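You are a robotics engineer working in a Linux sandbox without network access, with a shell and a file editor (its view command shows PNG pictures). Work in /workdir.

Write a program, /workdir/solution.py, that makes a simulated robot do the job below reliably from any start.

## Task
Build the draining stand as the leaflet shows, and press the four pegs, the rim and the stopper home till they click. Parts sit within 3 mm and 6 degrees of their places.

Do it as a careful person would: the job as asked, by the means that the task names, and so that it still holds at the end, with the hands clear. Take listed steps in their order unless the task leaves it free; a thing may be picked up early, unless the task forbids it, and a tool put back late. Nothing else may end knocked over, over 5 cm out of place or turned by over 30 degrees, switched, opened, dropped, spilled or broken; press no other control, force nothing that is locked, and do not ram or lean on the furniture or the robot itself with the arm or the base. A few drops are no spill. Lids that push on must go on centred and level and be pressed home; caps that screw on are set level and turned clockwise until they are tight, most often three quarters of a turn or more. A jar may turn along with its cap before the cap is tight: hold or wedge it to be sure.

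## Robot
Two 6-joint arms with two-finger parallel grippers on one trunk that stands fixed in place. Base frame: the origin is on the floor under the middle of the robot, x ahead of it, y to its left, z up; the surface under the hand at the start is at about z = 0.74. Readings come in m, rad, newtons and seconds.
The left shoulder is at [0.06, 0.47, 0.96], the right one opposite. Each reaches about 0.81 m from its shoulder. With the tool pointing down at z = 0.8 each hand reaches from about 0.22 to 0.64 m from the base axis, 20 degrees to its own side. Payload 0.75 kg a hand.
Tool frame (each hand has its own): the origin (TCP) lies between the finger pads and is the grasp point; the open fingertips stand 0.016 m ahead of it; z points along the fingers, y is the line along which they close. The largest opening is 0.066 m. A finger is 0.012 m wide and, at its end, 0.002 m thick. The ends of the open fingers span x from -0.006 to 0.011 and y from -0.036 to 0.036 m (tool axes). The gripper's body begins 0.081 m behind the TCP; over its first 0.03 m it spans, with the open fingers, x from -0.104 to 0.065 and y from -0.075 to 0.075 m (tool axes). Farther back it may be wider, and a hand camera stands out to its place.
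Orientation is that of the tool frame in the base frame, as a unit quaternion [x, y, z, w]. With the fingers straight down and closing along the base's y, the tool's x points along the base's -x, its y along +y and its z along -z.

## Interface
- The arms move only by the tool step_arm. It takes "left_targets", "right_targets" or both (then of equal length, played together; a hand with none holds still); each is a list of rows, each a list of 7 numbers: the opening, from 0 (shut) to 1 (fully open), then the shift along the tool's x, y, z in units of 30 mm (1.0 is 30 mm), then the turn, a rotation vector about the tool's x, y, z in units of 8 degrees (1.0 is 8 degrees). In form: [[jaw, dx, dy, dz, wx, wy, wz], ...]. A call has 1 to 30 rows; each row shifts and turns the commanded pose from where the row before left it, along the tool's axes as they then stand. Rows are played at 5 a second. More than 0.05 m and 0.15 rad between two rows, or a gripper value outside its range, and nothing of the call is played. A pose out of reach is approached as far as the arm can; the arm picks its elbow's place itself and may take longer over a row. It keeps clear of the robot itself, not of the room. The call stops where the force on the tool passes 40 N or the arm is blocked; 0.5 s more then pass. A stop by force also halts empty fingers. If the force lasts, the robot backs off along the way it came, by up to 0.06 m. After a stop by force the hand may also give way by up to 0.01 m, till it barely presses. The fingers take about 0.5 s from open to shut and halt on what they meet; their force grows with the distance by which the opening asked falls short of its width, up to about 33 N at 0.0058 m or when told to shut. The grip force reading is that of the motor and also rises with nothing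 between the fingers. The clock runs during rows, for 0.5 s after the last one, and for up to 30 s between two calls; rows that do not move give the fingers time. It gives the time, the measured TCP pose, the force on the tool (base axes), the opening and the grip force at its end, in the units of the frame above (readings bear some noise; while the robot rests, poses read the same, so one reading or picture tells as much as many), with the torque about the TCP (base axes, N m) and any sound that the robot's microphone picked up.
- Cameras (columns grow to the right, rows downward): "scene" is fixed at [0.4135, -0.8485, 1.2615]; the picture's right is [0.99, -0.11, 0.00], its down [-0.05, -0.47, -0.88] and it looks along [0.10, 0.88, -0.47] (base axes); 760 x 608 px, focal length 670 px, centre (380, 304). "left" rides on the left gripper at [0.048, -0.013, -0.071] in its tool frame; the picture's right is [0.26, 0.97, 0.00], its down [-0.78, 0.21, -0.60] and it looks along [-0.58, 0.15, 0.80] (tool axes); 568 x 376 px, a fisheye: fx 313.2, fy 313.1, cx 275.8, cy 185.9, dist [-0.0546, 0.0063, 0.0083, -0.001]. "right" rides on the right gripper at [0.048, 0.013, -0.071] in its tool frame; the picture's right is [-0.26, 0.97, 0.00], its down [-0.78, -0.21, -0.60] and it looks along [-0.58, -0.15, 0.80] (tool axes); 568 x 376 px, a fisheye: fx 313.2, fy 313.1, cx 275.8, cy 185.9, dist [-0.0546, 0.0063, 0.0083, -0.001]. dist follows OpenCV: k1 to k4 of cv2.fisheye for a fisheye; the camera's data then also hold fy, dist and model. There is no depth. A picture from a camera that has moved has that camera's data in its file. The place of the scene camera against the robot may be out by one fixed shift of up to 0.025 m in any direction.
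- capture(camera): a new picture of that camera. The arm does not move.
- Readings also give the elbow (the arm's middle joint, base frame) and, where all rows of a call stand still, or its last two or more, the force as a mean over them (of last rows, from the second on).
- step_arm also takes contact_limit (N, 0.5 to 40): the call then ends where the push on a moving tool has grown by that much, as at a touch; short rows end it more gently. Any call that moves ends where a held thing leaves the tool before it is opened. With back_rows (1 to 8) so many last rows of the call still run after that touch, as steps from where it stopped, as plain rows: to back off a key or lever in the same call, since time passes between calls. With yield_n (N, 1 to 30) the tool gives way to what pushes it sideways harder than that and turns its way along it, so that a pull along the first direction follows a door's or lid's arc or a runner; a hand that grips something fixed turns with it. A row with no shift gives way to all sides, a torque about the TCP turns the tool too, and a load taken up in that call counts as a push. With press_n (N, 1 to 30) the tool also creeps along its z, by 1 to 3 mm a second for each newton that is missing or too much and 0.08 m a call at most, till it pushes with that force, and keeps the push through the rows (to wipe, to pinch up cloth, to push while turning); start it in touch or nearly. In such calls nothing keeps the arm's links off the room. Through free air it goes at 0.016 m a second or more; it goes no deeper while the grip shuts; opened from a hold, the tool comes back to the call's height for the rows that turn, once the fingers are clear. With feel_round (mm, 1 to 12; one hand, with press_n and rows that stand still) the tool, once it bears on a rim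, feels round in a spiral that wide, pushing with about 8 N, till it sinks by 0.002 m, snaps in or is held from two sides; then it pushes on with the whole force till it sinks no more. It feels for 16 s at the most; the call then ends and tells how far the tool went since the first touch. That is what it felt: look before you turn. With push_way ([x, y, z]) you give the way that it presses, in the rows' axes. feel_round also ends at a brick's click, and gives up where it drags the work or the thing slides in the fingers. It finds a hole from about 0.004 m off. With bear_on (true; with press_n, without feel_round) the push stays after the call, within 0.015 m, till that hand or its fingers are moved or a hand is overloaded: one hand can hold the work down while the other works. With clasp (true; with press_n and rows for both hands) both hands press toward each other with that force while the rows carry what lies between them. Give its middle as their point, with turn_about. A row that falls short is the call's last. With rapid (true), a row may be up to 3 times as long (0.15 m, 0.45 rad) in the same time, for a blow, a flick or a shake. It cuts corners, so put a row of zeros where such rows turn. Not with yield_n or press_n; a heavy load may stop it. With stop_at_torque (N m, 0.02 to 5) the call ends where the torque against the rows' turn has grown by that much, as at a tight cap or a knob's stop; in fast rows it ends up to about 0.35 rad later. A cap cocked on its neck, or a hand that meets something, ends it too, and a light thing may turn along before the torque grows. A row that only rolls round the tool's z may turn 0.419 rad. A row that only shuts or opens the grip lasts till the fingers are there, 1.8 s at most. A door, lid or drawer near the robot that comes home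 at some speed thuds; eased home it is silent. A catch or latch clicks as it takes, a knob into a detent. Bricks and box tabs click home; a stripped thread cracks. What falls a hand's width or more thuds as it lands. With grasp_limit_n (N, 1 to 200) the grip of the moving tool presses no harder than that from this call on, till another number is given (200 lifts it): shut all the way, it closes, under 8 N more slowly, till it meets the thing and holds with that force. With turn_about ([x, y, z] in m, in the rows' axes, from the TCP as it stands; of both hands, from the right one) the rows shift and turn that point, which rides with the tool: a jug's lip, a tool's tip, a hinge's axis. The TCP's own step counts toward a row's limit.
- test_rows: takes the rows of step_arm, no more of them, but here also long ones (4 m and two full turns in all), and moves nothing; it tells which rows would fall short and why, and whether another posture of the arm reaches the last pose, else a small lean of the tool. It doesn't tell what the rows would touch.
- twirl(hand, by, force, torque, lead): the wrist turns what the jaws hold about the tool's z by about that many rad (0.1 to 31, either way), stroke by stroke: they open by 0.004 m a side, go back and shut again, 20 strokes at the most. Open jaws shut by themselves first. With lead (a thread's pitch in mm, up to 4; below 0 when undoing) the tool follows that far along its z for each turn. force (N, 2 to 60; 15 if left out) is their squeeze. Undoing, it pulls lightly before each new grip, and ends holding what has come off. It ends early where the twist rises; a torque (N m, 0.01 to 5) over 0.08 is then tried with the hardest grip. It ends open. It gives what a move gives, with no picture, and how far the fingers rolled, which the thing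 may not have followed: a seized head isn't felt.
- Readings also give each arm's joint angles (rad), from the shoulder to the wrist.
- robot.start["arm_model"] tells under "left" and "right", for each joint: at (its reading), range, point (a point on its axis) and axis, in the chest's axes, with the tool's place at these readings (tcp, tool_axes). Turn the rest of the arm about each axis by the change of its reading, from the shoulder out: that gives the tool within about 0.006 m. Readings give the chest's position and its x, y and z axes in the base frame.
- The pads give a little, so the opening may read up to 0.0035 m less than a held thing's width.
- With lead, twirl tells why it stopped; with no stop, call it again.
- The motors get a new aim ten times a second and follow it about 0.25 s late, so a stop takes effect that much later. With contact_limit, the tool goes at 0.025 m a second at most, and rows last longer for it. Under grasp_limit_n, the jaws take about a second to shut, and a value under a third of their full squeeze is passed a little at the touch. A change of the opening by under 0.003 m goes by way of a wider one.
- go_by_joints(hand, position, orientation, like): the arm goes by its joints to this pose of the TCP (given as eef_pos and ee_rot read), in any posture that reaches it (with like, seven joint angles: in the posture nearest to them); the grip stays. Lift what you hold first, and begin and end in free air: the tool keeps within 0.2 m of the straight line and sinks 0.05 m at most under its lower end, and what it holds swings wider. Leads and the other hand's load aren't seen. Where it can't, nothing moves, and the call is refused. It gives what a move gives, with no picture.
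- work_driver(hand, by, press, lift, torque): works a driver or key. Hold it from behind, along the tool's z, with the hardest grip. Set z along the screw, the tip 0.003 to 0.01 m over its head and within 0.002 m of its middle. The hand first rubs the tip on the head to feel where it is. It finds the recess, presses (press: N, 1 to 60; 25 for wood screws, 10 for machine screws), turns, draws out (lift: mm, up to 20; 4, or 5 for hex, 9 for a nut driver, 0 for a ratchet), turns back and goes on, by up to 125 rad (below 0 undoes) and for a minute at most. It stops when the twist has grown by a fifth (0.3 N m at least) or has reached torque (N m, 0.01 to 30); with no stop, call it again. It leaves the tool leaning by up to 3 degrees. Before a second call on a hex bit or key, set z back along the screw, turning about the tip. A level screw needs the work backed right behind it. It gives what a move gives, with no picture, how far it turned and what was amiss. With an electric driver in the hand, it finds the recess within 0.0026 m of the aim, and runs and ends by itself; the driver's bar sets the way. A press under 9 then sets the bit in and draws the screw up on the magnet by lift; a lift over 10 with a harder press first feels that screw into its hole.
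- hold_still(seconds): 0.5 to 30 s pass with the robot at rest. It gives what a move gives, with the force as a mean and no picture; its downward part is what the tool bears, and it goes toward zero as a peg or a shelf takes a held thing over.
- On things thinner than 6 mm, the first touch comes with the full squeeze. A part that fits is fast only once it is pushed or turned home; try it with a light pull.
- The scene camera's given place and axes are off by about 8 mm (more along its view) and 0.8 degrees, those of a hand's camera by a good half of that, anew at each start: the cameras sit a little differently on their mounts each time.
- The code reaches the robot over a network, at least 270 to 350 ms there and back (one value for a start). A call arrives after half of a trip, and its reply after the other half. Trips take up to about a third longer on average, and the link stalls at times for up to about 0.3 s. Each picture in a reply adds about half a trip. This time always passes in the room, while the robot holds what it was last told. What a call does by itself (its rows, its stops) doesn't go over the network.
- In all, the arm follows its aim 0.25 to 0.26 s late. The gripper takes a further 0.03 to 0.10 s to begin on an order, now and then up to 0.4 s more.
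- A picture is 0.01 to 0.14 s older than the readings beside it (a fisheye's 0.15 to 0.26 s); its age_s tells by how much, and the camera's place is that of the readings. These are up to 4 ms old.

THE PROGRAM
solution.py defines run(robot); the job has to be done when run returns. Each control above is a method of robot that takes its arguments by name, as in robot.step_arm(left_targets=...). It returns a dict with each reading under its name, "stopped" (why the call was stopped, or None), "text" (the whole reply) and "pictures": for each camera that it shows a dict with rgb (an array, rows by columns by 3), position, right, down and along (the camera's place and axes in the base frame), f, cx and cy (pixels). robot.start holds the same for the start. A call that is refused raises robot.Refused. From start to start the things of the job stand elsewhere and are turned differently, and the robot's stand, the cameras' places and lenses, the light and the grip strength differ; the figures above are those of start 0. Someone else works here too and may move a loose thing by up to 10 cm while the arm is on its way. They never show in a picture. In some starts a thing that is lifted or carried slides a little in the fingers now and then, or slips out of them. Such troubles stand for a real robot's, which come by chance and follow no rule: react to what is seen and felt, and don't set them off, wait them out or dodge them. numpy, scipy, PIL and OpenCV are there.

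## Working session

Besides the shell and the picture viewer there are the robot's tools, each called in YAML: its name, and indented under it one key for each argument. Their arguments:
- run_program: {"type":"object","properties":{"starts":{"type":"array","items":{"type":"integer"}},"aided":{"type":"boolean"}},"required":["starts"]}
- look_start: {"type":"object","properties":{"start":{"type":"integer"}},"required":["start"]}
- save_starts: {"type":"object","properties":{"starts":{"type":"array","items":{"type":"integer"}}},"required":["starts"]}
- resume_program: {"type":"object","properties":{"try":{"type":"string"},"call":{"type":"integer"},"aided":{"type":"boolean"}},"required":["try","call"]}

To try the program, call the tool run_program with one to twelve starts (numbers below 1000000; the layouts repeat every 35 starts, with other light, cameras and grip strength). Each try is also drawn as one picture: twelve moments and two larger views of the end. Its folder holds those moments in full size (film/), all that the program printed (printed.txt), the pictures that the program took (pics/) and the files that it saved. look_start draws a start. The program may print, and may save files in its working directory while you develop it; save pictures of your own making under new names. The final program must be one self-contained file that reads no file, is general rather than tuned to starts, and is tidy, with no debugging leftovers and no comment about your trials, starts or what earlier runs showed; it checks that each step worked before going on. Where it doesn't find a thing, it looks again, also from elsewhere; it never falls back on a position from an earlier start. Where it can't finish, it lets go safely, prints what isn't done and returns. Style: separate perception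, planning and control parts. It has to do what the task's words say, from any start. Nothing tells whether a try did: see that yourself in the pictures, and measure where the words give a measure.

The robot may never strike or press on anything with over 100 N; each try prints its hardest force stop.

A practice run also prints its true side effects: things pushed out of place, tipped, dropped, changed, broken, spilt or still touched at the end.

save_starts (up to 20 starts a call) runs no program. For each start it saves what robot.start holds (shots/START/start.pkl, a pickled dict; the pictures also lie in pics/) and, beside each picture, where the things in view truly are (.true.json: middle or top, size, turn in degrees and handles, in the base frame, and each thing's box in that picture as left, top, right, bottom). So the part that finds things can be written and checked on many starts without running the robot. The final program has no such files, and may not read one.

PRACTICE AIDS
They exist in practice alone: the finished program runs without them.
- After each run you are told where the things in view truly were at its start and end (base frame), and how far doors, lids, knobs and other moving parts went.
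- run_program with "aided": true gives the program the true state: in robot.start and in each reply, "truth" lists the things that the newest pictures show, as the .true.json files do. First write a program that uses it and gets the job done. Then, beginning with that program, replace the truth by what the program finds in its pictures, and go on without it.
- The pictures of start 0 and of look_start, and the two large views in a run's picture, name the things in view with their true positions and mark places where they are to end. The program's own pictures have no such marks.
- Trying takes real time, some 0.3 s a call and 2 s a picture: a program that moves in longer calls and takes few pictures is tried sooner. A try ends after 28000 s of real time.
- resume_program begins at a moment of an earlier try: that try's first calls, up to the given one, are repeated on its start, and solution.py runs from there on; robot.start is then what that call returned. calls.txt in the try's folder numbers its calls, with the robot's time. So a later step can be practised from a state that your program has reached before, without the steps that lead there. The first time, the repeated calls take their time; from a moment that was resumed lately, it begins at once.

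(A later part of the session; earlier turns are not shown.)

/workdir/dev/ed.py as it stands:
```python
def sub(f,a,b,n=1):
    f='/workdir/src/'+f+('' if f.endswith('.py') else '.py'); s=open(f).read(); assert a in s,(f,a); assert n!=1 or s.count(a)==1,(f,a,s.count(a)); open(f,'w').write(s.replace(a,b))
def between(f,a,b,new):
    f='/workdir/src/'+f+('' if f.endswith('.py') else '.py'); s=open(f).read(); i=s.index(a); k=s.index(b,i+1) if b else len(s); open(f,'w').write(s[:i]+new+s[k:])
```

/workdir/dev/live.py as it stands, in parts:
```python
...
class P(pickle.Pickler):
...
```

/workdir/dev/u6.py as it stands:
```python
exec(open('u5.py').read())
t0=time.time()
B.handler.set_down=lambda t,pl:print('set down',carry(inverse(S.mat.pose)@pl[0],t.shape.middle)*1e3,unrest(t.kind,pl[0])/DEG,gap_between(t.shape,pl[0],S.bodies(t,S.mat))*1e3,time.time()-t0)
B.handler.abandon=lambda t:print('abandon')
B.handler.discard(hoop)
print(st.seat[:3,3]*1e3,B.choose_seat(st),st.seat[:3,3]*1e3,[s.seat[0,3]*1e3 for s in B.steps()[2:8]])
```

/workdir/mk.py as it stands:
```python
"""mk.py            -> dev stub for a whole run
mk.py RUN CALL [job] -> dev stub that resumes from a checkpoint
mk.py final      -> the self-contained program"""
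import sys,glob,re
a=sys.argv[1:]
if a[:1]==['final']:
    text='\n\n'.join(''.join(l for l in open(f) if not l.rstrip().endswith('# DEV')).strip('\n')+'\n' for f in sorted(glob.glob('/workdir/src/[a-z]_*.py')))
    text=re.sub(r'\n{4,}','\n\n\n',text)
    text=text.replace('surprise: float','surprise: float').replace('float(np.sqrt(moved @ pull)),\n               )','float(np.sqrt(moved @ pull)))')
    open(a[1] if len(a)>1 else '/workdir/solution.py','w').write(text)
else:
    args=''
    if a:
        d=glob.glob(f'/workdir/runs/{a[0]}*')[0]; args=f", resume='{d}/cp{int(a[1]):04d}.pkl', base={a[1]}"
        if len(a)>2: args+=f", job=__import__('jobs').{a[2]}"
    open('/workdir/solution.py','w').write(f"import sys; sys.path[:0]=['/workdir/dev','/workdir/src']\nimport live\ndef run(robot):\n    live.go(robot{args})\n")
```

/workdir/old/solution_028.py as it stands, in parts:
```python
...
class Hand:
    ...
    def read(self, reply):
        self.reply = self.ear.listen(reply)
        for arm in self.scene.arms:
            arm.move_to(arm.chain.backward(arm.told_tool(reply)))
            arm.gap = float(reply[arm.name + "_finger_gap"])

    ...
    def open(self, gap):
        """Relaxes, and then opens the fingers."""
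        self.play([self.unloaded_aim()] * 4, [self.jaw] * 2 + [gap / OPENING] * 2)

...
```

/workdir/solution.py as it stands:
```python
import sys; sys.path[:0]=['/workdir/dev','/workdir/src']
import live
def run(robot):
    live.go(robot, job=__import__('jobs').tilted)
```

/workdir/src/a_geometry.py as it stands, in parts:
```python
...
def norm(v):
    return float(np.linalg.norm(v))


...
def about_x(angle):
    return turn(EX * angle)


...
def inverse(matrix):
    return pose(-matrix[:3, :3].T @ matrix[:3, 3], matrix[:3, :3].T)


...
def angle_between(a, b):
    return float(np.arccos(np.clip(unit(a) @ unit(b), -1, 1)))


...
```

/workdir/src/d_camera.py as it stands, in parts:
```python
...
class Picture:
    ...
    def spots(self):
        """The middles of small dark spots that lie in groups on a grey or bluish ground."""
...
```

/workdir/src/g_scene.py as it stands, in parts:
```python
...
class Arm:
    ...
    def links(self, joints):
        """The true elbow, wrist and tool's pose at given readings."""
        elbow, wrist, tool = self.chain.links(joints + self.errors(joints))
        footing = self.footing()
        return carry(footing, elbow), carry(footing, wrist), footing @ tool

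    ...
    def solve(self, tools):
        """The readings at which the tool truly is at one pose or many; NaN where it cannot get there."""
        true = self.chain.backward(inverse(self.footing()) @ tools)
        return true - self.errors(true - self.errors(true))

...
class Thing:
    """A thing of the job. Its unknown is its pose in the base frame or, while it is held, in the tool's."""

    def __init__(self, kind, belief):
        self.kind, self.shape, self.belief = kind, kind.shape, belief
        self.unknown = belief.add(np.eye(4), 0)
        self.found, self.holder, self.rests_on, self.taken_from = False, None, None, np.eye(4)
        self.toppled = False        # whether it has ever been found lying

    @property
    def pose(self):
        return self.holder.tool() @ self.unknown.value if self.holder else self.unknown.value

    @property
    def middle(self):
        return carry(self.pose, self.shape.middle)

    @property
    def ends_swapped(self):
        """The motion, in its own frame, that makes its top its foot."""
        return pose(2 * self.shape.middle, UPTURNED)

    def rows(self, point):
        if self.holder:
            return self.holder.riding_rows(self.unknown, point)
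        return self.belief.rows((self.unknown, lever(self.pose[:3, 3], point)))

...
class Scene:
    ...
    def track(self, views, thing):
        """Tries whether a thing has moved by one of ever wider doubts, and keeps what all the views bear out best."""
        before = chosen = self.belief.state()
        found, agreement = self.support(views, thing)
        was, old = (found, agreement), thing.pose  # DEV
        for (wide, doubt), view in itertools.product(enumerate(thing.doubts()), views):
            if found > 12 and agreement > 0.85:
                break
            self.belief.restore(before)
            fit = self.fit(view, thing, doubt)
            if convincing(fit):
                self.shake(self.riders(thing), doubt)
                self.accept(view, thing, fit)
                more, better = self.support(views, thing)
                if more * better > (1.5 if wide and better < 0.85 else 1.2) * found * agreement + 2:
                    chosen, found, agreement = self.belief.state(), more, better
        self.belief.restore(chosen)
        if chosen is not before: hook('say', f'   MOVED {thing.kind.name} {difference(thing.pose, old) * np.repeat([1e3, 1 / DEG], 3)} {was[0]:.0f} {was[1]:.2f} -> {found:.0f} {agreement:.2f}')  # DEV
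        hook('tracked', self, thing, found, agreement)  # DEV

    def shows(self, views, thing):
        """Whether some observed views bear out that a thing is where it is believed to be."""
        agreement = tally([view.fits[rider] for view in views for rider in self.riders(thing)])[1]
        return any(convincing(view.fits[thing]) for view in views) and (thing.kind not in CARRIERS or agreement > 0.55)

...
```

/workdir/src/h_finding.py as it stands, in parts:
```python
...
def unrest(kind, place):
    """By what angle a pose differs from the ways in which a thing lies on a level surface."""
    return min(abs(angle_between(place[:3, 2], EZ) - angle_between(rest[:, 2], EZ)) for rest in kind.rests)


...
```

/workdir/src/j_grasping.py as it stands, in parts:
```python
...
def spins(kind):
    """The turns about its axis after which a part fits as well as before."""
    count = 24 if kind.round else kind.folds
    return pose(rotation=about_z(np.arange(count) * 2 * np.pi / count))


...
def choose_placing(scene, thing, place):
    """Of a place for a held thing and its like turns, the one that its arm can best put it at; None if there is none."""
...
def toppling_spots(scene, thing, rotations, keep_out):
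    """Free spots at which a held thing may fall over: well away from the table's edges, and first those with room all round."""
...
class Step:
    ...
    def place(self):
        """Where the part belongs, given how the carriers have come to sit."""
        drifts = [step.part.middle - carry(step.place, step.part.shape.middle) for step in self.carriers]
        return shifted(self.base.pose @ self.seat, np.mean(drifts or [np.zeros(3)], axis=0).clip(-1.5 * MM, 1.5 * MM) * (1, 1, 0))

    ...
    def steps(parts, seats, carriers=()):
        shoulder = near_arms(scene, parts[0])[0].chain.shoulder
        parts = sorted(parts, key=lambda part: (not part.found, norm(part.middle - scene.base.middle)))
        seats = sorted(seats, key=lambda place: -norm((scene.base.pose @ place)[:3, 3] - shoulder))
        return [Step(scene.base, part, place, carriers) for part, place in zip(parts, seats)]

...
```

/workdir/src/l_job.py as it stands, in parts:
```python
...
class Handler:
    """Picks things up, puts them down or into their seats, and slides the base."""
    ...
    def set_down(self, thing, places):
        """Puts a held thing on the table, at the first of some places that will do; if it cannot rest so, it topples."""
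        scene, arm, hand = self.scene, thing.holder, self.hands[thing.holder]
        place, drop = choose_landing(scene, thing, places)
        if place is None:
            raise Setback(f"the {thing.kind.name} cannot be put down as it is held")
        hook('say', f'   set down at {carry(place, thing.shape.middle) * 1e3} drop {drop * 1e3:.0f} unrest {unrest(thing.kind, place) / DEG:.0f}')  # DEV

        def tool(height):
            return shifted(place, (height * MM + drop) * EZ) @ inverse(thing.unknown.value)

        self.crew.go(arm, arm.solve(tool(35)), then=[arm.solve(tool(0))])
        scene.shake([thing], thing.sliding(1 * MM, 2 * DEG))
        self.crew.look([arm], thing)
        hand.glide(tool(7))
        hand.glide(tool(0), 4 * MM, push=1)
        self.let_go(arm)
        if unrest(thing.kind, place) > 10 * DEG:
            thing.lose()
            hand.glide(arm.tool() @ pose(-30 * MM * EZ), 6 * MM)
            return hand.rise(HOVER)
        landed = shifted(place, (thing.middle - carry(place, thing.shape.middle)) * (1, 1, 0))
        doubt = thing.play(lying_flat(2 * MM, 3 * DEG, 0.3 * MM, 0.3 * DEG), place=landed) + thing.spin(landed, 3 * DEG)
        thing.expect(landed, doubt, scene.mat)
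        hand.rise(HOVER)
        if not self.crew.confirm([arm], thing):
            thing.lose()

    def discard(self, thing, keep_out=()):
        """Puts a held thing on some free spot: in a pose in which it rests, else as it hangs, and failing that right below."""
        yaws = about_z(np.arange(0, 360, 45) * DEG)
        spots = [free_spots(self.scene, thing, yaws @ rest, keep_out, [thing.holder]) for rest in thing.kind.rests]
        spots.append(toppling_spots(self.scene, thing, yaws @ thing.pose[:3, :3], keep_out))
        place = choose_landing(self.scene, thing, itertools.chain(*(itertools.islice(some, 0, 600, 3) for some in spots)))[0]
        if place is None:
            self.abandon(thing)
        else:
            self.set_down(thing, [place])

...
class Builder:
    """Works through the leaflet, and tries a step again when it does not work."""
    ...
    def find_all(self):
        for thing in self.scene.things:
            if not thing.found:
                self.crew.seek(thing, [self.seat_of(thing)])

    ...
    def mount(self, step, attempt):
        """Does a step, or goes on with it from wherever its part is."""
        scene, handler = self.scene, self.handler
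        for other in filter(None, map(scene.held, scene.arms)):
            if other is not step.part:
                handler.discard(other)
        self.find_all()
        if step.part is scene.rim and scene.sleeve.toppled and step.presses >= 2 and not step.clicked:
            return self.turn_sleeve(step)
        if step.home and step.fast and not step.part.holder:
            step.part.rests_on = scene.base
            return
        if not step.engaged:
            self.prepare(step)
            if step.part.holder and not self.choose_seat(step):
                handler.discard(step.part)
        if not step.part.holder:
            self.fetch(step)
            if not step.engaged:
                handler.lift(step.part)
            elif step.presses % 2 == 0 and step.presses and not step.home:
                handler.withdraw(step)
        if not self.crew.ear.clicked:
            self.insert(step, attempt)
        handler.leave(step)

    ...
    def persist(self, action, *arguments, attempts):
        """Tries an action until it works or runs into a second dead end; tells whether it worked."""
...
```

View /workdir/v/u7.jpg

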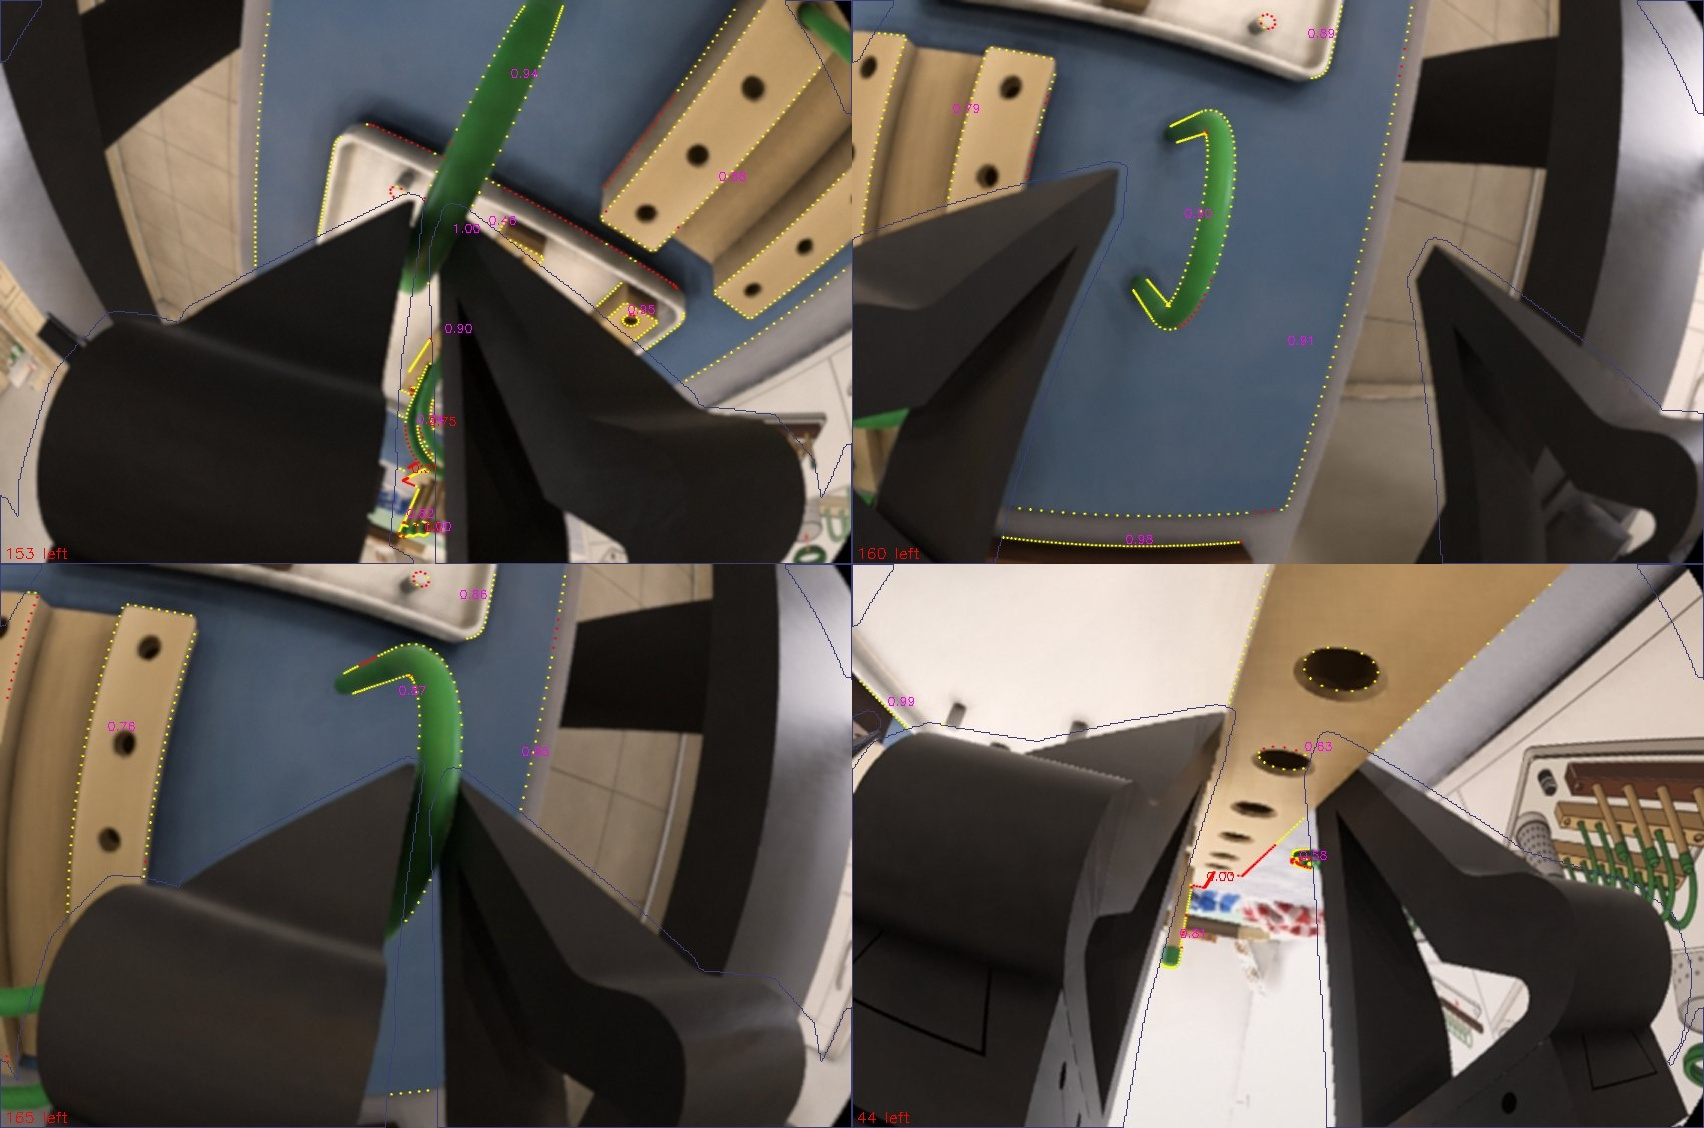

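```bash
cd /workdir/dev && cat > e2.py <<'E'
from ed import *
sub('l_job','''        """Puts a held thing on some free spot: in a pose in which it rests, else as it hangs, and failing that right below."""''',
'''        """Puts a held thing on some free spot: as it rests, else on its feet or as it hangs, and failing that right below."""''')
sub('l_job','''        spots.append(toppling_spots(self.scene, thing, yaws @ thing.pose[:3, :3], keep_out))
''','''        spots += [toppling_spots(self.scene, thing, yaws @ way, keep_out) for way in (UPRIGHT, thing.pose[:3, :3])]
''')
sub('l_job','''if it cannot rest so, it topples."""''','''if it can neither rest nor stand so, it topples."""''')
sub('l_job','''        if unrest(thing.kind, place) > 10 * DEG:
''','''        if unrest(thing.kind, place) > 10 * DEG and angle_between(place[:3, 2], EZ) > 2 * DEG:
''')
sub('l_job','''                handler.discard(step.part)
        if not step.part.holder:
''','''                handler.discard(step.part)
                self.find_all()
        if not step.part.holder:
''')
E
python e2.py; rm e2.py; python u6.py | tail -3 | cut -c1-200; grep -n "def find_fallen" -B2 -A50 ../src/h_finding.py | cut -c1-170; python - <<'E'
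import cv2,numpy as np,glob
fs=[f for f in sorted(glob.glob('/workdir/runs/031_start233/ov/*.jpg')) if 44<=int(f[-9:-5])<=67][:4]
print(fs)
ims=[cv2.imread(f) for f in fs]
cv2.imwrite('/workdir/v/u7.jpg',np.vstack([np.hstack(ims[i:i+2]) for i in range(0,len(ims)-1,2)]))
E
```

```text
set down [-39.99 250.    44.89] 90.0 57.66280577987824 2.9439969062805176
108 OTHER SEAT
[35.9 36.8  7.5] True [ 7.9 36.8  7.5] [np.float64(7.8999999999999995), np.float64(35.9), np.float64(-20.100000000000005), np.float64(-48.1), np.float64(-76.1), np.float64(-104.1)]
371-
372-
373:def find_fallen(scene, thing, views, least, hints):
374-    """Looks for a lost thing on the table, on other things and at some likely poses."""
375-    likely = [(place, scatter(3 * MM, 4 * DEG), 1.0) for place in hints]
376-    return find_loose(scene, thing, views, least, likely + fallen_guesses(scene, thing.kind, views))
377-
378-
379-def find_carrier(scene, thing, views):
380-    """Looks for the base or a holder anywhere on the table, and moves the parts on it along; tells whether it was found."""
381-    candidates = [(thing.pose, lying_flat(5 * MM, 2 * DEG), 1.0)]
382-    for place, _, _ in guesses(scene, thing.kind, views, scene.riders(thing)):
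383-        yaw = yaw_of(thing.pose) + wrap(yaw_of(place) - yaw_of(thing.pose), np.pi)
384-        candidates.append((flat_pose(*place[:2, 3], scene.level(place[:3, 3]), yaw), lying_flat(8 * MM, 4 * DEG), 1.0))
385-    score, place, _ = best_guess(scene, thing, candidates, views)
386-    if score > 0.4:
387-        scene.shake(scene.riders(thing), lying_flat(2 * MM, 1 * DEG), place @ inverse(thing.pose))
388-    hook('found', scene, thing, score)  # DEV
389-    return score > 0.4
['/workdir/runs/031_start233/ov/0044l.jpg', '/workdir/runs/031_start233/ov/0045r.jpg', '/workdir/runs/031_start233/ov/0046r.jpg', '/workdir/runs/031_start233/ov/0048r.jpg']
```

View /workdir/v/u7.jpg

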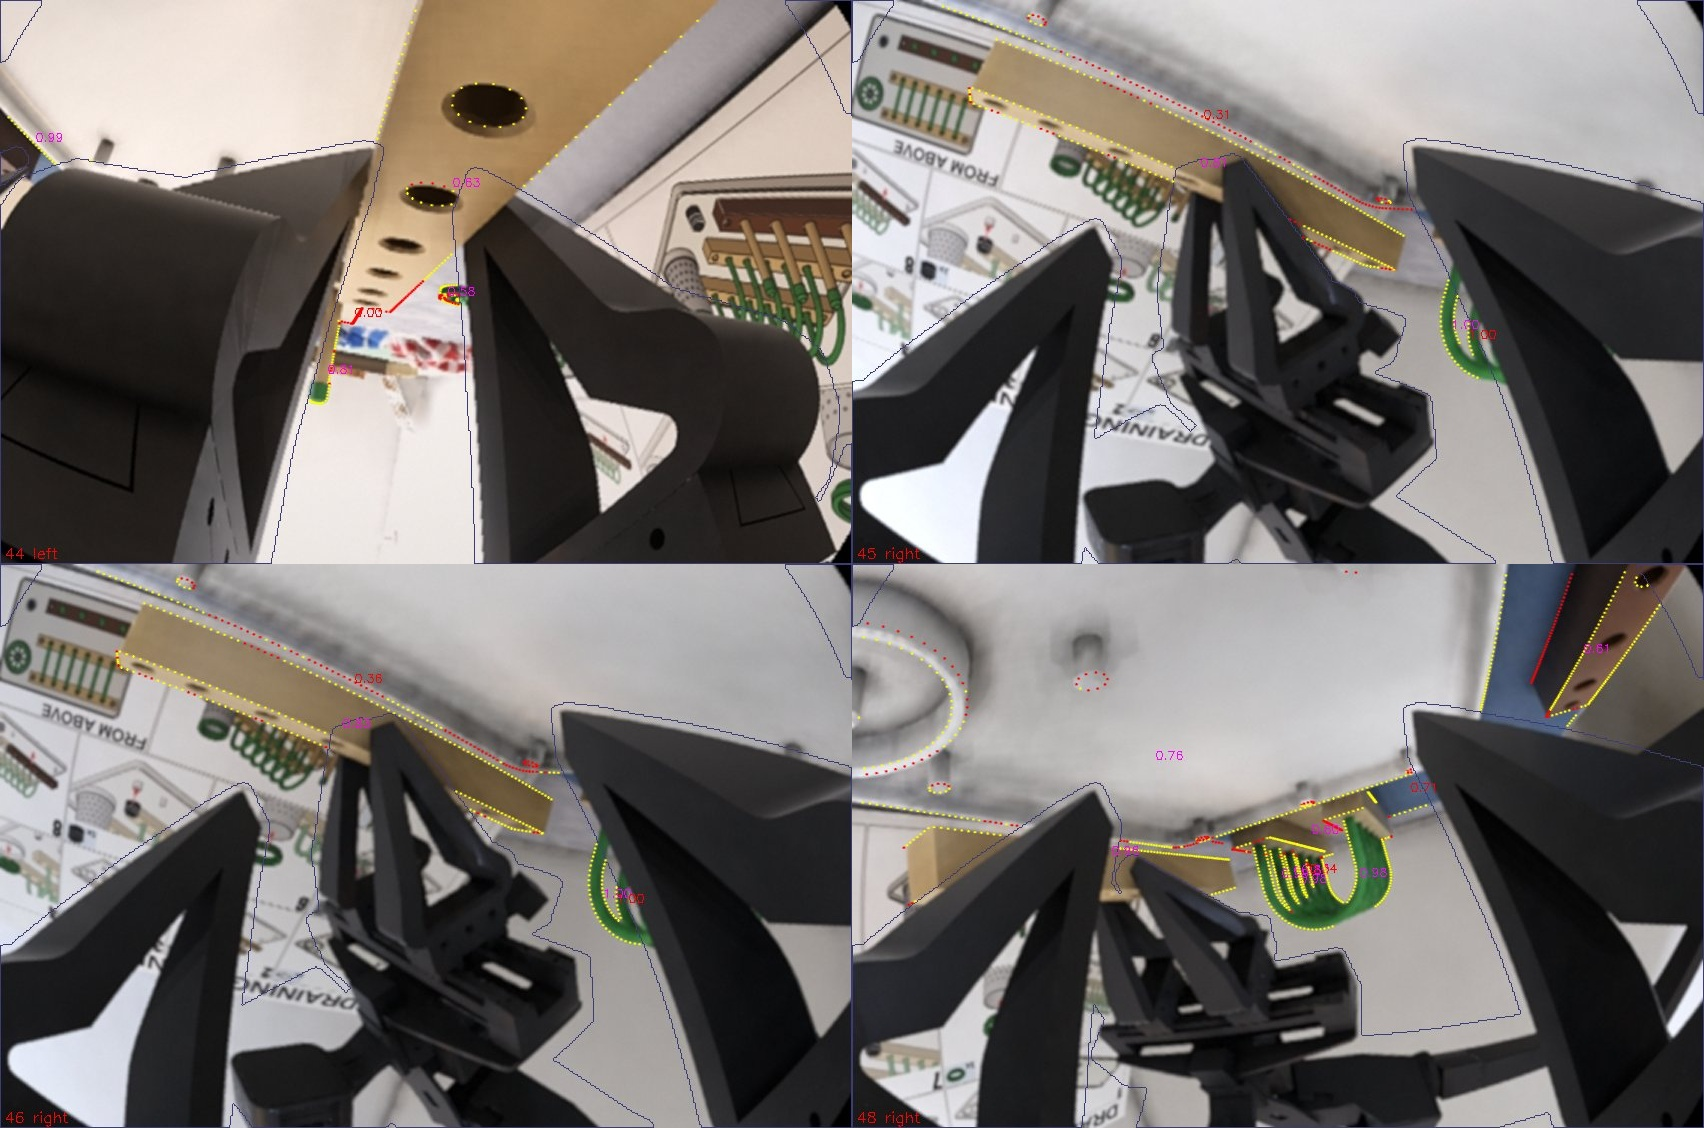

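```bash
cd /workdir/dev && cat > e3.py <<'E'
from ed import *
sub('g_scene','''                if more * better > (1.5 if wide and better < 0.85 else 1.2) * found * agreement + 2:
''','''                if better > thing.least_agreement and more * better > (1.5 if wide and better < 0.85 else 1.2) * found * agreement + 2:
''')
sub('g_scene','''and (thing.kind not in CARRIERS or agreement > 0.55)''','''and agreement > thing.least_agreement''')
sub('g_scene','''    def rows(self, point):
        if self.holder:''','''    @property
    def least_agreement(self):
        """The share of its and its riders' edges that views must bear out: one long edge alone is easily mistaken."""
        return 0.55 if self.kind in CARRIERS else 0.0

    def rows(self, point):
        if self.holder:''')
E
python e3.py; rm e3.py; cat >> jobs.py <<'E'

def stood(B):
    """practice only: a hoop is gripped askew and has to be put down"""
    take=Handler.take; count=[0]
    def take2(s,t,g):
        count[0]+=1
        if count[0]==1:
            st=next(x for x in B.steps() if x.part is t); P=pose((0,0,.086)); arm=g.arm
            def span(tool): return np.nanmin(np.nan_to_num(np.linalg.norm(arm.chain.links(arm.solve(st.place@spins(HOOP)@tool))[1]-arm.chain.shoulder,axis=-1),nan=.61)+10*(np.array([(p@tool)[0,2] for p in st.place@spins(HOOP)])<0))
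            g=replace(g,tool=max((P@pose(rotation=about_x(a*DEG))@inverse(P)@g.tool for a in (-12,12)),key=span))
        take(s,t,g)
    Handler.take=take2; Builder.choose_seat=lambda s,st: choose_placing(s.scene,st.part,st.release_place) is not None
    B.persist(B.mount,B.steps()[2],attempts=6)
E
cd .. && ls runs/031_start236/cp*; python mk.py 031_start236 108 stood; cat solution.py
```

```text
runs/031_start236/cp0034.pkl
runs/031_start236/cp0084.pkl
runs/031_start236/cp0108.pkl
runs/031_start236/cp0128.pkl
runs/031_start236/cp0149.pkl
runs/031_start236/cp0170.pkl
runs/031_start236/cp0189.pkl
runs/031_start236/cp0209.pkl
runs/031_start236/cp0232.pkl
import sys; sys.path[:0]=['/workdir/dev','/workdir/src']
import live
def run(robot):
    live.go(robot, resume='/workdir/runs/031_start236/cp0108.pkl', base=108, job=__import__('jobs').stood)
```

resume_program:
  try: "031_start236"
  call: 108

```text
start 236: the program ran to its end; ended at 345 s after 33 calls; force stops 0; side effects: none; picture: runs/032_start236/film.png
truly, at the start (base frame, m): draining base middle [0.525, 0.015, 0.763], turned -90.0 degrees; plate rail middle [0.343, 0.314, 0.761], turned 91.0 degrees; plate rail middle [0.464, 0.288, 0.761], turned 88.0 degrees; peg bar middle [0.37, 0.015, 0.762], turned -90.0 degrees; plate hoop middle [0.55, 0.385, 0.802], turned -90.0 degrees; plate hoop middle [0.55, 0.349, 0.802], turned -90.0 degrees; plate hoop middle [0.55, 0.313, 0.802], turned -90.0 degrees; plate hoop middle [0.55, 0.277, 0.802], turned -90.0 degrees; plate hoop middle [0.55, 0.241, 0.802], turned -90.0 degrees; plate hoop middle [0.55, 0.205, 0.802], turned -90.0 degrees; drain grid middle [0.431, -0.402, 0.751], turned -140.0 degrees; cutlery sleeve middle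 [0.471, -0.284, 0.794], turned -5.0 degrees; glass peg middle [0.585, -0.197, 0.806], turned -90.0 degrees; glass peg middle [0.585, -0.242, 0.806], turned -90.0 degrees; glass peg middle [0.585, -0.287, 0.806], turned -90.0 degrees; glass peg middle [0.585, -0.332, 0.806], turned -90.0 degrees
truly, at the end (base frame, m): draining base middle [0.48, 0.02, 0.763], turned -89.0 degrees; plate rail middle [0.552, 0.054, 0.769], turned 91.0 degrees; plate rail middle [0.482, 0.054, 0.769], turned 91.0 degrees; peg bar middle [0.438, 0.463, 0.75], turned 0.0 degrees; plate hoop middle [0.55, 0.385, 0.802], turned -90.0 degrees; plate hoop middle [0.55, 0.349, 0.802], turned -90.0 degrees; plate hoop middle [0.55, 0.313, 0.802], turned -90.0 degrees; plate hoop middle [0.55, 0.277, 0.802], turned -90.0 degrees; plate hoop middle [0.55, 0.241, 0.802], turned -90.0 degrees; plate hoop middle [0.517, -0.016, 0.806], turned -90.0 degrees; drain grid middle [0.431, -0.402, 0.751], turned -140.0 degrees; cutlery sleeve middle [0.471, -0.284, 0.794], turned -5.0 degrees; glass peg middle [0.585, -0.198, 0.806], turned -90.0 degrees; glass peg middle [0.585, -0.243, 0.806], turned -90.0 degrees; glass peg middle [0.585, -0.288, 0.806], turned -90.0 degrees; glass peg middle [0.585, -0.333, 0.806], turned -90.0 degrees
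Setback: the hoop cannot be put in as it is held.
```

```bash
cd /workdir && cat runs/032_start236/say.txt | cut -c1-150; python mk.py final && python dev/lint.py; wc solution.py; python -c "import ast;ast.parse(open('solution.py').read())"; awk 'length>140' solution.py | cut -c1-160; grep -n "DEV\|hook(" solution.py | head; diff old/solution_028.py solution.py
```

```text
108  grip hoop left cost 1.5 (0, 0, 86) lean 21 gap 25
110    MOVED hoop [ 0.74  1.06 -0.31  0.91  0.08 -0.75] 45 0.76 -> 53 0.87
112    settle [-0.1  -0.36  0.19]
113    gripped 6.9 of 8
115    held 0.89 gap 6.9
115 SETBACK the hoop cannot be put in as it is held
115    set down at [441.18 268.09 796.88] drop 0 unrest 90
122  grip hoop left cost 1.2 (0, 0, 86) lean 34 gap 25
126    settle [ 0.16 -0.07 -1.27]
127    gripped 7.1 of 8
129    held 0.94 gap 7.1
131    watch 0.00 -> 0.72
134    over ['base', 'hoop']: miss 1.04 h 33.0 tilt 0.4 l0.85 r1.00 F [-10.1  12.2  -1.6] gap 7.1
135    settle [-0.1  -0.08  0.47 -0.1  -0.02  0.44]
135    aligned: miss 0.13 h 21.0 tilt 0.1  F [-9.4 13.9 -1. ] gap 7.1
136    pecked: miss 0.22 h 7.2 tilt 0.2  F [ 7.5 -8.6  1.2] gap 7.1
137    press 3: miss 0.77 h 0.3 tilt 0.2  F [-7.2  6.6 10.7] gap 7.1
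141    left True False rel [36.34 36.18  7.74]: miss 0.82 h 0.3 tilt 0.3 l0.86 r0.96 
141 == checkpoint  real 158 cpu 7
unused global run 3484
dupes []
unused local edges 676 {'eye'}
unused local inspect 3413 {'attempt'}
unused local finish 3457 {'attempt'}
13 # Geometry. Poses are 4 x 4 matrices in the base frame; lengths are in m, angles in rad.
134 # Shapes: the edges that a thing shows to a camera, and the room that it takes up.
135 # Their constructors take millimetres.
140 # An outline parts a colour from any other, a crease a bright face from a darker one,
141 # a spot is the crease round one of the sleeve's perforations, and a seam is any change of shade.
425 # The kit and the gripper, in millimetres.
561 # how it may lie on a level surface, the handiest way first
563 # further ones, for when it does not stand upright
564 # mm from where it first meets its seat to where it is home
566 # the points that have to meet the seat
567 # mm above its seat at which the fingers have no more room and let go
568 # a tilt from which it falls upright, if it cannot be turned back otherwise
614 # The leaflet's easel, from the middle of its front edge: the sheet's half width and lean, and its room with some to spare.
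618 # In the mat's frame: the wall, the side table and the table's front edge.
622 # How the kit is laid out: roughly where the mat lies, the base and the holders on the mat, the hoops and pegs in their holders.
629 # Where the parts belong, in the frame of the base.
650 # the middle of the fingertips' pads in the tool's frame
691 # Perception, part 1: pictures, colours and edges.
843 # Perception, part 2: laying a shape over a picture until its edges fit.
846 # px, of one edge sample
847 # px by which blur may swell or shrink a whole outline
891 # the gradient that the edges still have against the prior
892 # the share of the thing's edges that show
893 # the number of edge samples that show
894 # the number of those that were found in their places
895 # the distance from the prior, in standard deviations
896 # above zero where its holes and creases are borne out, below where they are missing
1019 # The kinematics of an arm.
1082 # Perception, part 3: one Kalman filter over the errors of both arms and the poses of all things.
1085 # what no single picture can tell better
1086 # rad: joint errors that the arm model misses
1087 # rad of travel over which they change
1252 # whether it has ever been found lying
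1366 # while a search is on, things may stand anywhere
1367 # poses of the tool at which a grip has not worked
1368 # what stands round the kit, as shapes with their poses
1560 # Perception, part 4: finding the kit with arms that are not yet calibrated, and finding loose things.
1629 # Each round through the views starts from a share of the first doubt, and trusts a single fit more than the last round did.
1685 # the table top round the middle of the mat: x from, to, y from, to
1687 # the sleeve with its inside, whose dark is no thing
1946 # Planning, part 1: room to move, and ways through it.
1949 # clearances are not told beyond this
1950 # kept on the way, save near its ends
1951 # will do where it spares a long detour
1952 # from the shoulder to the wrist
1958 # The forearm is flat near the wrist: balls at shares of the way to the elbow, and so far to the side along the wrist's axis.
2135 # Planning, part 2: where to look from.
2194 # Planning, part 3: how to grip a thing so that it can be both picked up and put in its place.
2378 # Planning, part 4: where the base should stand for a step, and where things can be put aside.
2382 # kept free round a thing that is to be picked up
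2556 # Planning, part 5: the steps of the leaflet.
2573 # how often the part has been pushed with all the force that is used
2671 # Control, part 1: moving a soft arm with friction to where it is truly wanted.
2674 # N m per rad
2675 # of the motors' aim
2676 # the units of a row
2884 # Control, part 2: both hands and their cameras together.
2887 # Where the camera looks from and to in the survey, for the left hand; the right one mirrors it.
2998 # Control, part 3: handling the parts.
3001 # N, one after the other until a part clicks
3221 # The job.
3231 # the steps for which the base's place was last looked into, and that place
  3485  21948 180399 solution.py
1266a1267,1271
>     @property
>     def least_agreement(self):
>         """The share of its and its riders' edges that views must bear out: one long edge alone is easily mistaken."""
>         return 0.55 if self.kind in CARRIERS else 0.0
> 
1472a1478,1479
>             if thing.holder and len(views) > 1:
>                 views = max(itertools.permutations(views), key=lambda order: np.prod(self.support(order, thing)))
1477,1478c1484,1493
<         """How many edge samples of a thing and its riders some views bear out, and what share of those on show."""
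<         return tally([self.fit(view, rider) for view in views for rider in self.riders(thing)])
---
>         """How many edge samples of a thing and its riders some views bear out, and what share of those on show.
> 
>         One view may mistake how a held thing hangs, so there each view is fitted in the light of those before it.
>         """
>         if not thing.holder:
>             return tally([self.fit(view, rider) for view in views for rider in self.riders(thing)])
>         before = self.belief.state()
>         self.learn_from(views, [thing])
>         self.belief.restore(before)
>         return tally([view.fits[thing] for view in views])
1509c1524
<                 if more * better > (1.5 if wide and better < 0.85 else 1.2) * found * agreement + 2:
---
>                 if better > thing.least_agreement and more * better > (1.5 if wide and better < 0.85 else 1.2) * found * agreement + 2:
1516c1531
<         return any(convincing(view.fits[thing]) for view in views) and (thing.kind not in CARRIERS or agreement > 0.55)
---
>         return any(convincing(view.fits[thing]) for view in views) and agreement > thing.least_agreement
2482a2498,2509
> def toppling_spots(scene, thing, rotations, keep_out):
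>     """Free spots at which a held thing may fall over: well away from the table's edges, and first those with room all round."""
>     reach, bodies = 2 * (thing.shape.high - thing.shape.middle).max(), scene.bodies(thing, scene.mat) + scene.surroundings
> 
>     def inland(place):
>         x, y, _ = carry(inverse(scene.mat.pose) @ place, thing.shape.middle)
>         return min(x - TABLE_FRONT, WORK_AREA[3] - abs(y)) > 1.5 * reach
> 
>     spots = list(filter(inland, free_spots(scene, thing, rotations, keep_out, [thing.holder])))
>     yield from sorted(spots, key=lambda place: -int(min(gap_between(thing.shape, place, bodies) / reach, 0.6) / 0.2))
> 
> 
3031c3058
<         """Puts a held thing on the table, at the first of some places that will do; if it cannot rest so, it topples."""
---
>         """Puts a held thing on the table, at the first of some places that will do; if it can neither rest nor stand so, it topples."""
3046c3073
<         if unrest(thing.kind, place) > 10 * DEG:
---
>         if unrest(thing.kind, place) > 10 * DEG and angle_between(place[:3, 2], EZ) > 2 * DEG:
3058c3085
<         """Puts a held thing on some free spot: in a pose in which it rests, else as it hangs, and failing that right below."""
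---
>         """Puts a held thing on some free spot: as it rests, else on its feet or as it hangs, and failing that right below."""
3060,3062c3087,3089
<         spots = [itertools.islice(free_spots(self.scene, thing, yaws @ way, keep_out, [thing.holder]), 0, 600, 3)
<                  for way in (*thing.kind.rests, thing.pose[:3, :3])]
<         place = choose_landing(self.scene, thing, itertools.chain(*spots))[0]
---
>         spots = [free_spots(self.scene, thing, yaws @ rest, keep_out, [thing.holder]) for rest in thing.kind.rests]
>         spots += [toppling_spots(self.scene, thing, yaws @ way, keep_out) for way in (UPRIGHT, thing.pose[:3, :3])]
>         place = choose_landing(self.scene, thing, itertools.chain(*(itertools.islice(some, 0, 600, 3) for some in spots)))[0]
3287a3315,3327
>     def rivals(self, step):
>         """The other open steps that have a like part."""
>         return [other for other in self.steps()
>                 if other is not step and other.part.kind is step.part.kind and other.part.found and not other.done]
> 
>     def choose_seat(self, step):
>         """Gives a step the first of the like seats into which its part can be put as it is held; tells whether there is one."""
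>         for other in [step] + [other for other in self.rivals(step) if not other.engaged]:
>             if choose_placing(self.scene, step.part, other.release_place) is not None:
>                 step.seat, other.seat = other.seat, step.seat
>                 return True
>         return False
> 
3290,3292c3330
<         scene, best, chosen = self.scene, None, step
<         rivals = [other for other in self.steps()
<                   if other is not step and other.part.kind is step.part.kind and other.part.found and not other.done]
---
>         scene, best, chosen, rivals = self.scene, None, step, self.rivals(step)
3362c3400
<             if step.part.holder and choose_placing(scene, step.part, step.release_place) is None:
---
>             if step.part.holder and not self.choose_seat(step):
3363a3402
>                 self.find_all()
```

```bash
cd /workdir && cp solution.py old/solution_033.py && rm -rf old/src_033 && cp -r src old/src_033 && ls -d runs/*_start3[5-9]* runs/*_start4[0-9][0-9] 2>/dev/null
```

```text
runs/014_start36
runs/014_start37
runs/014_start38
runs/014_start39
```

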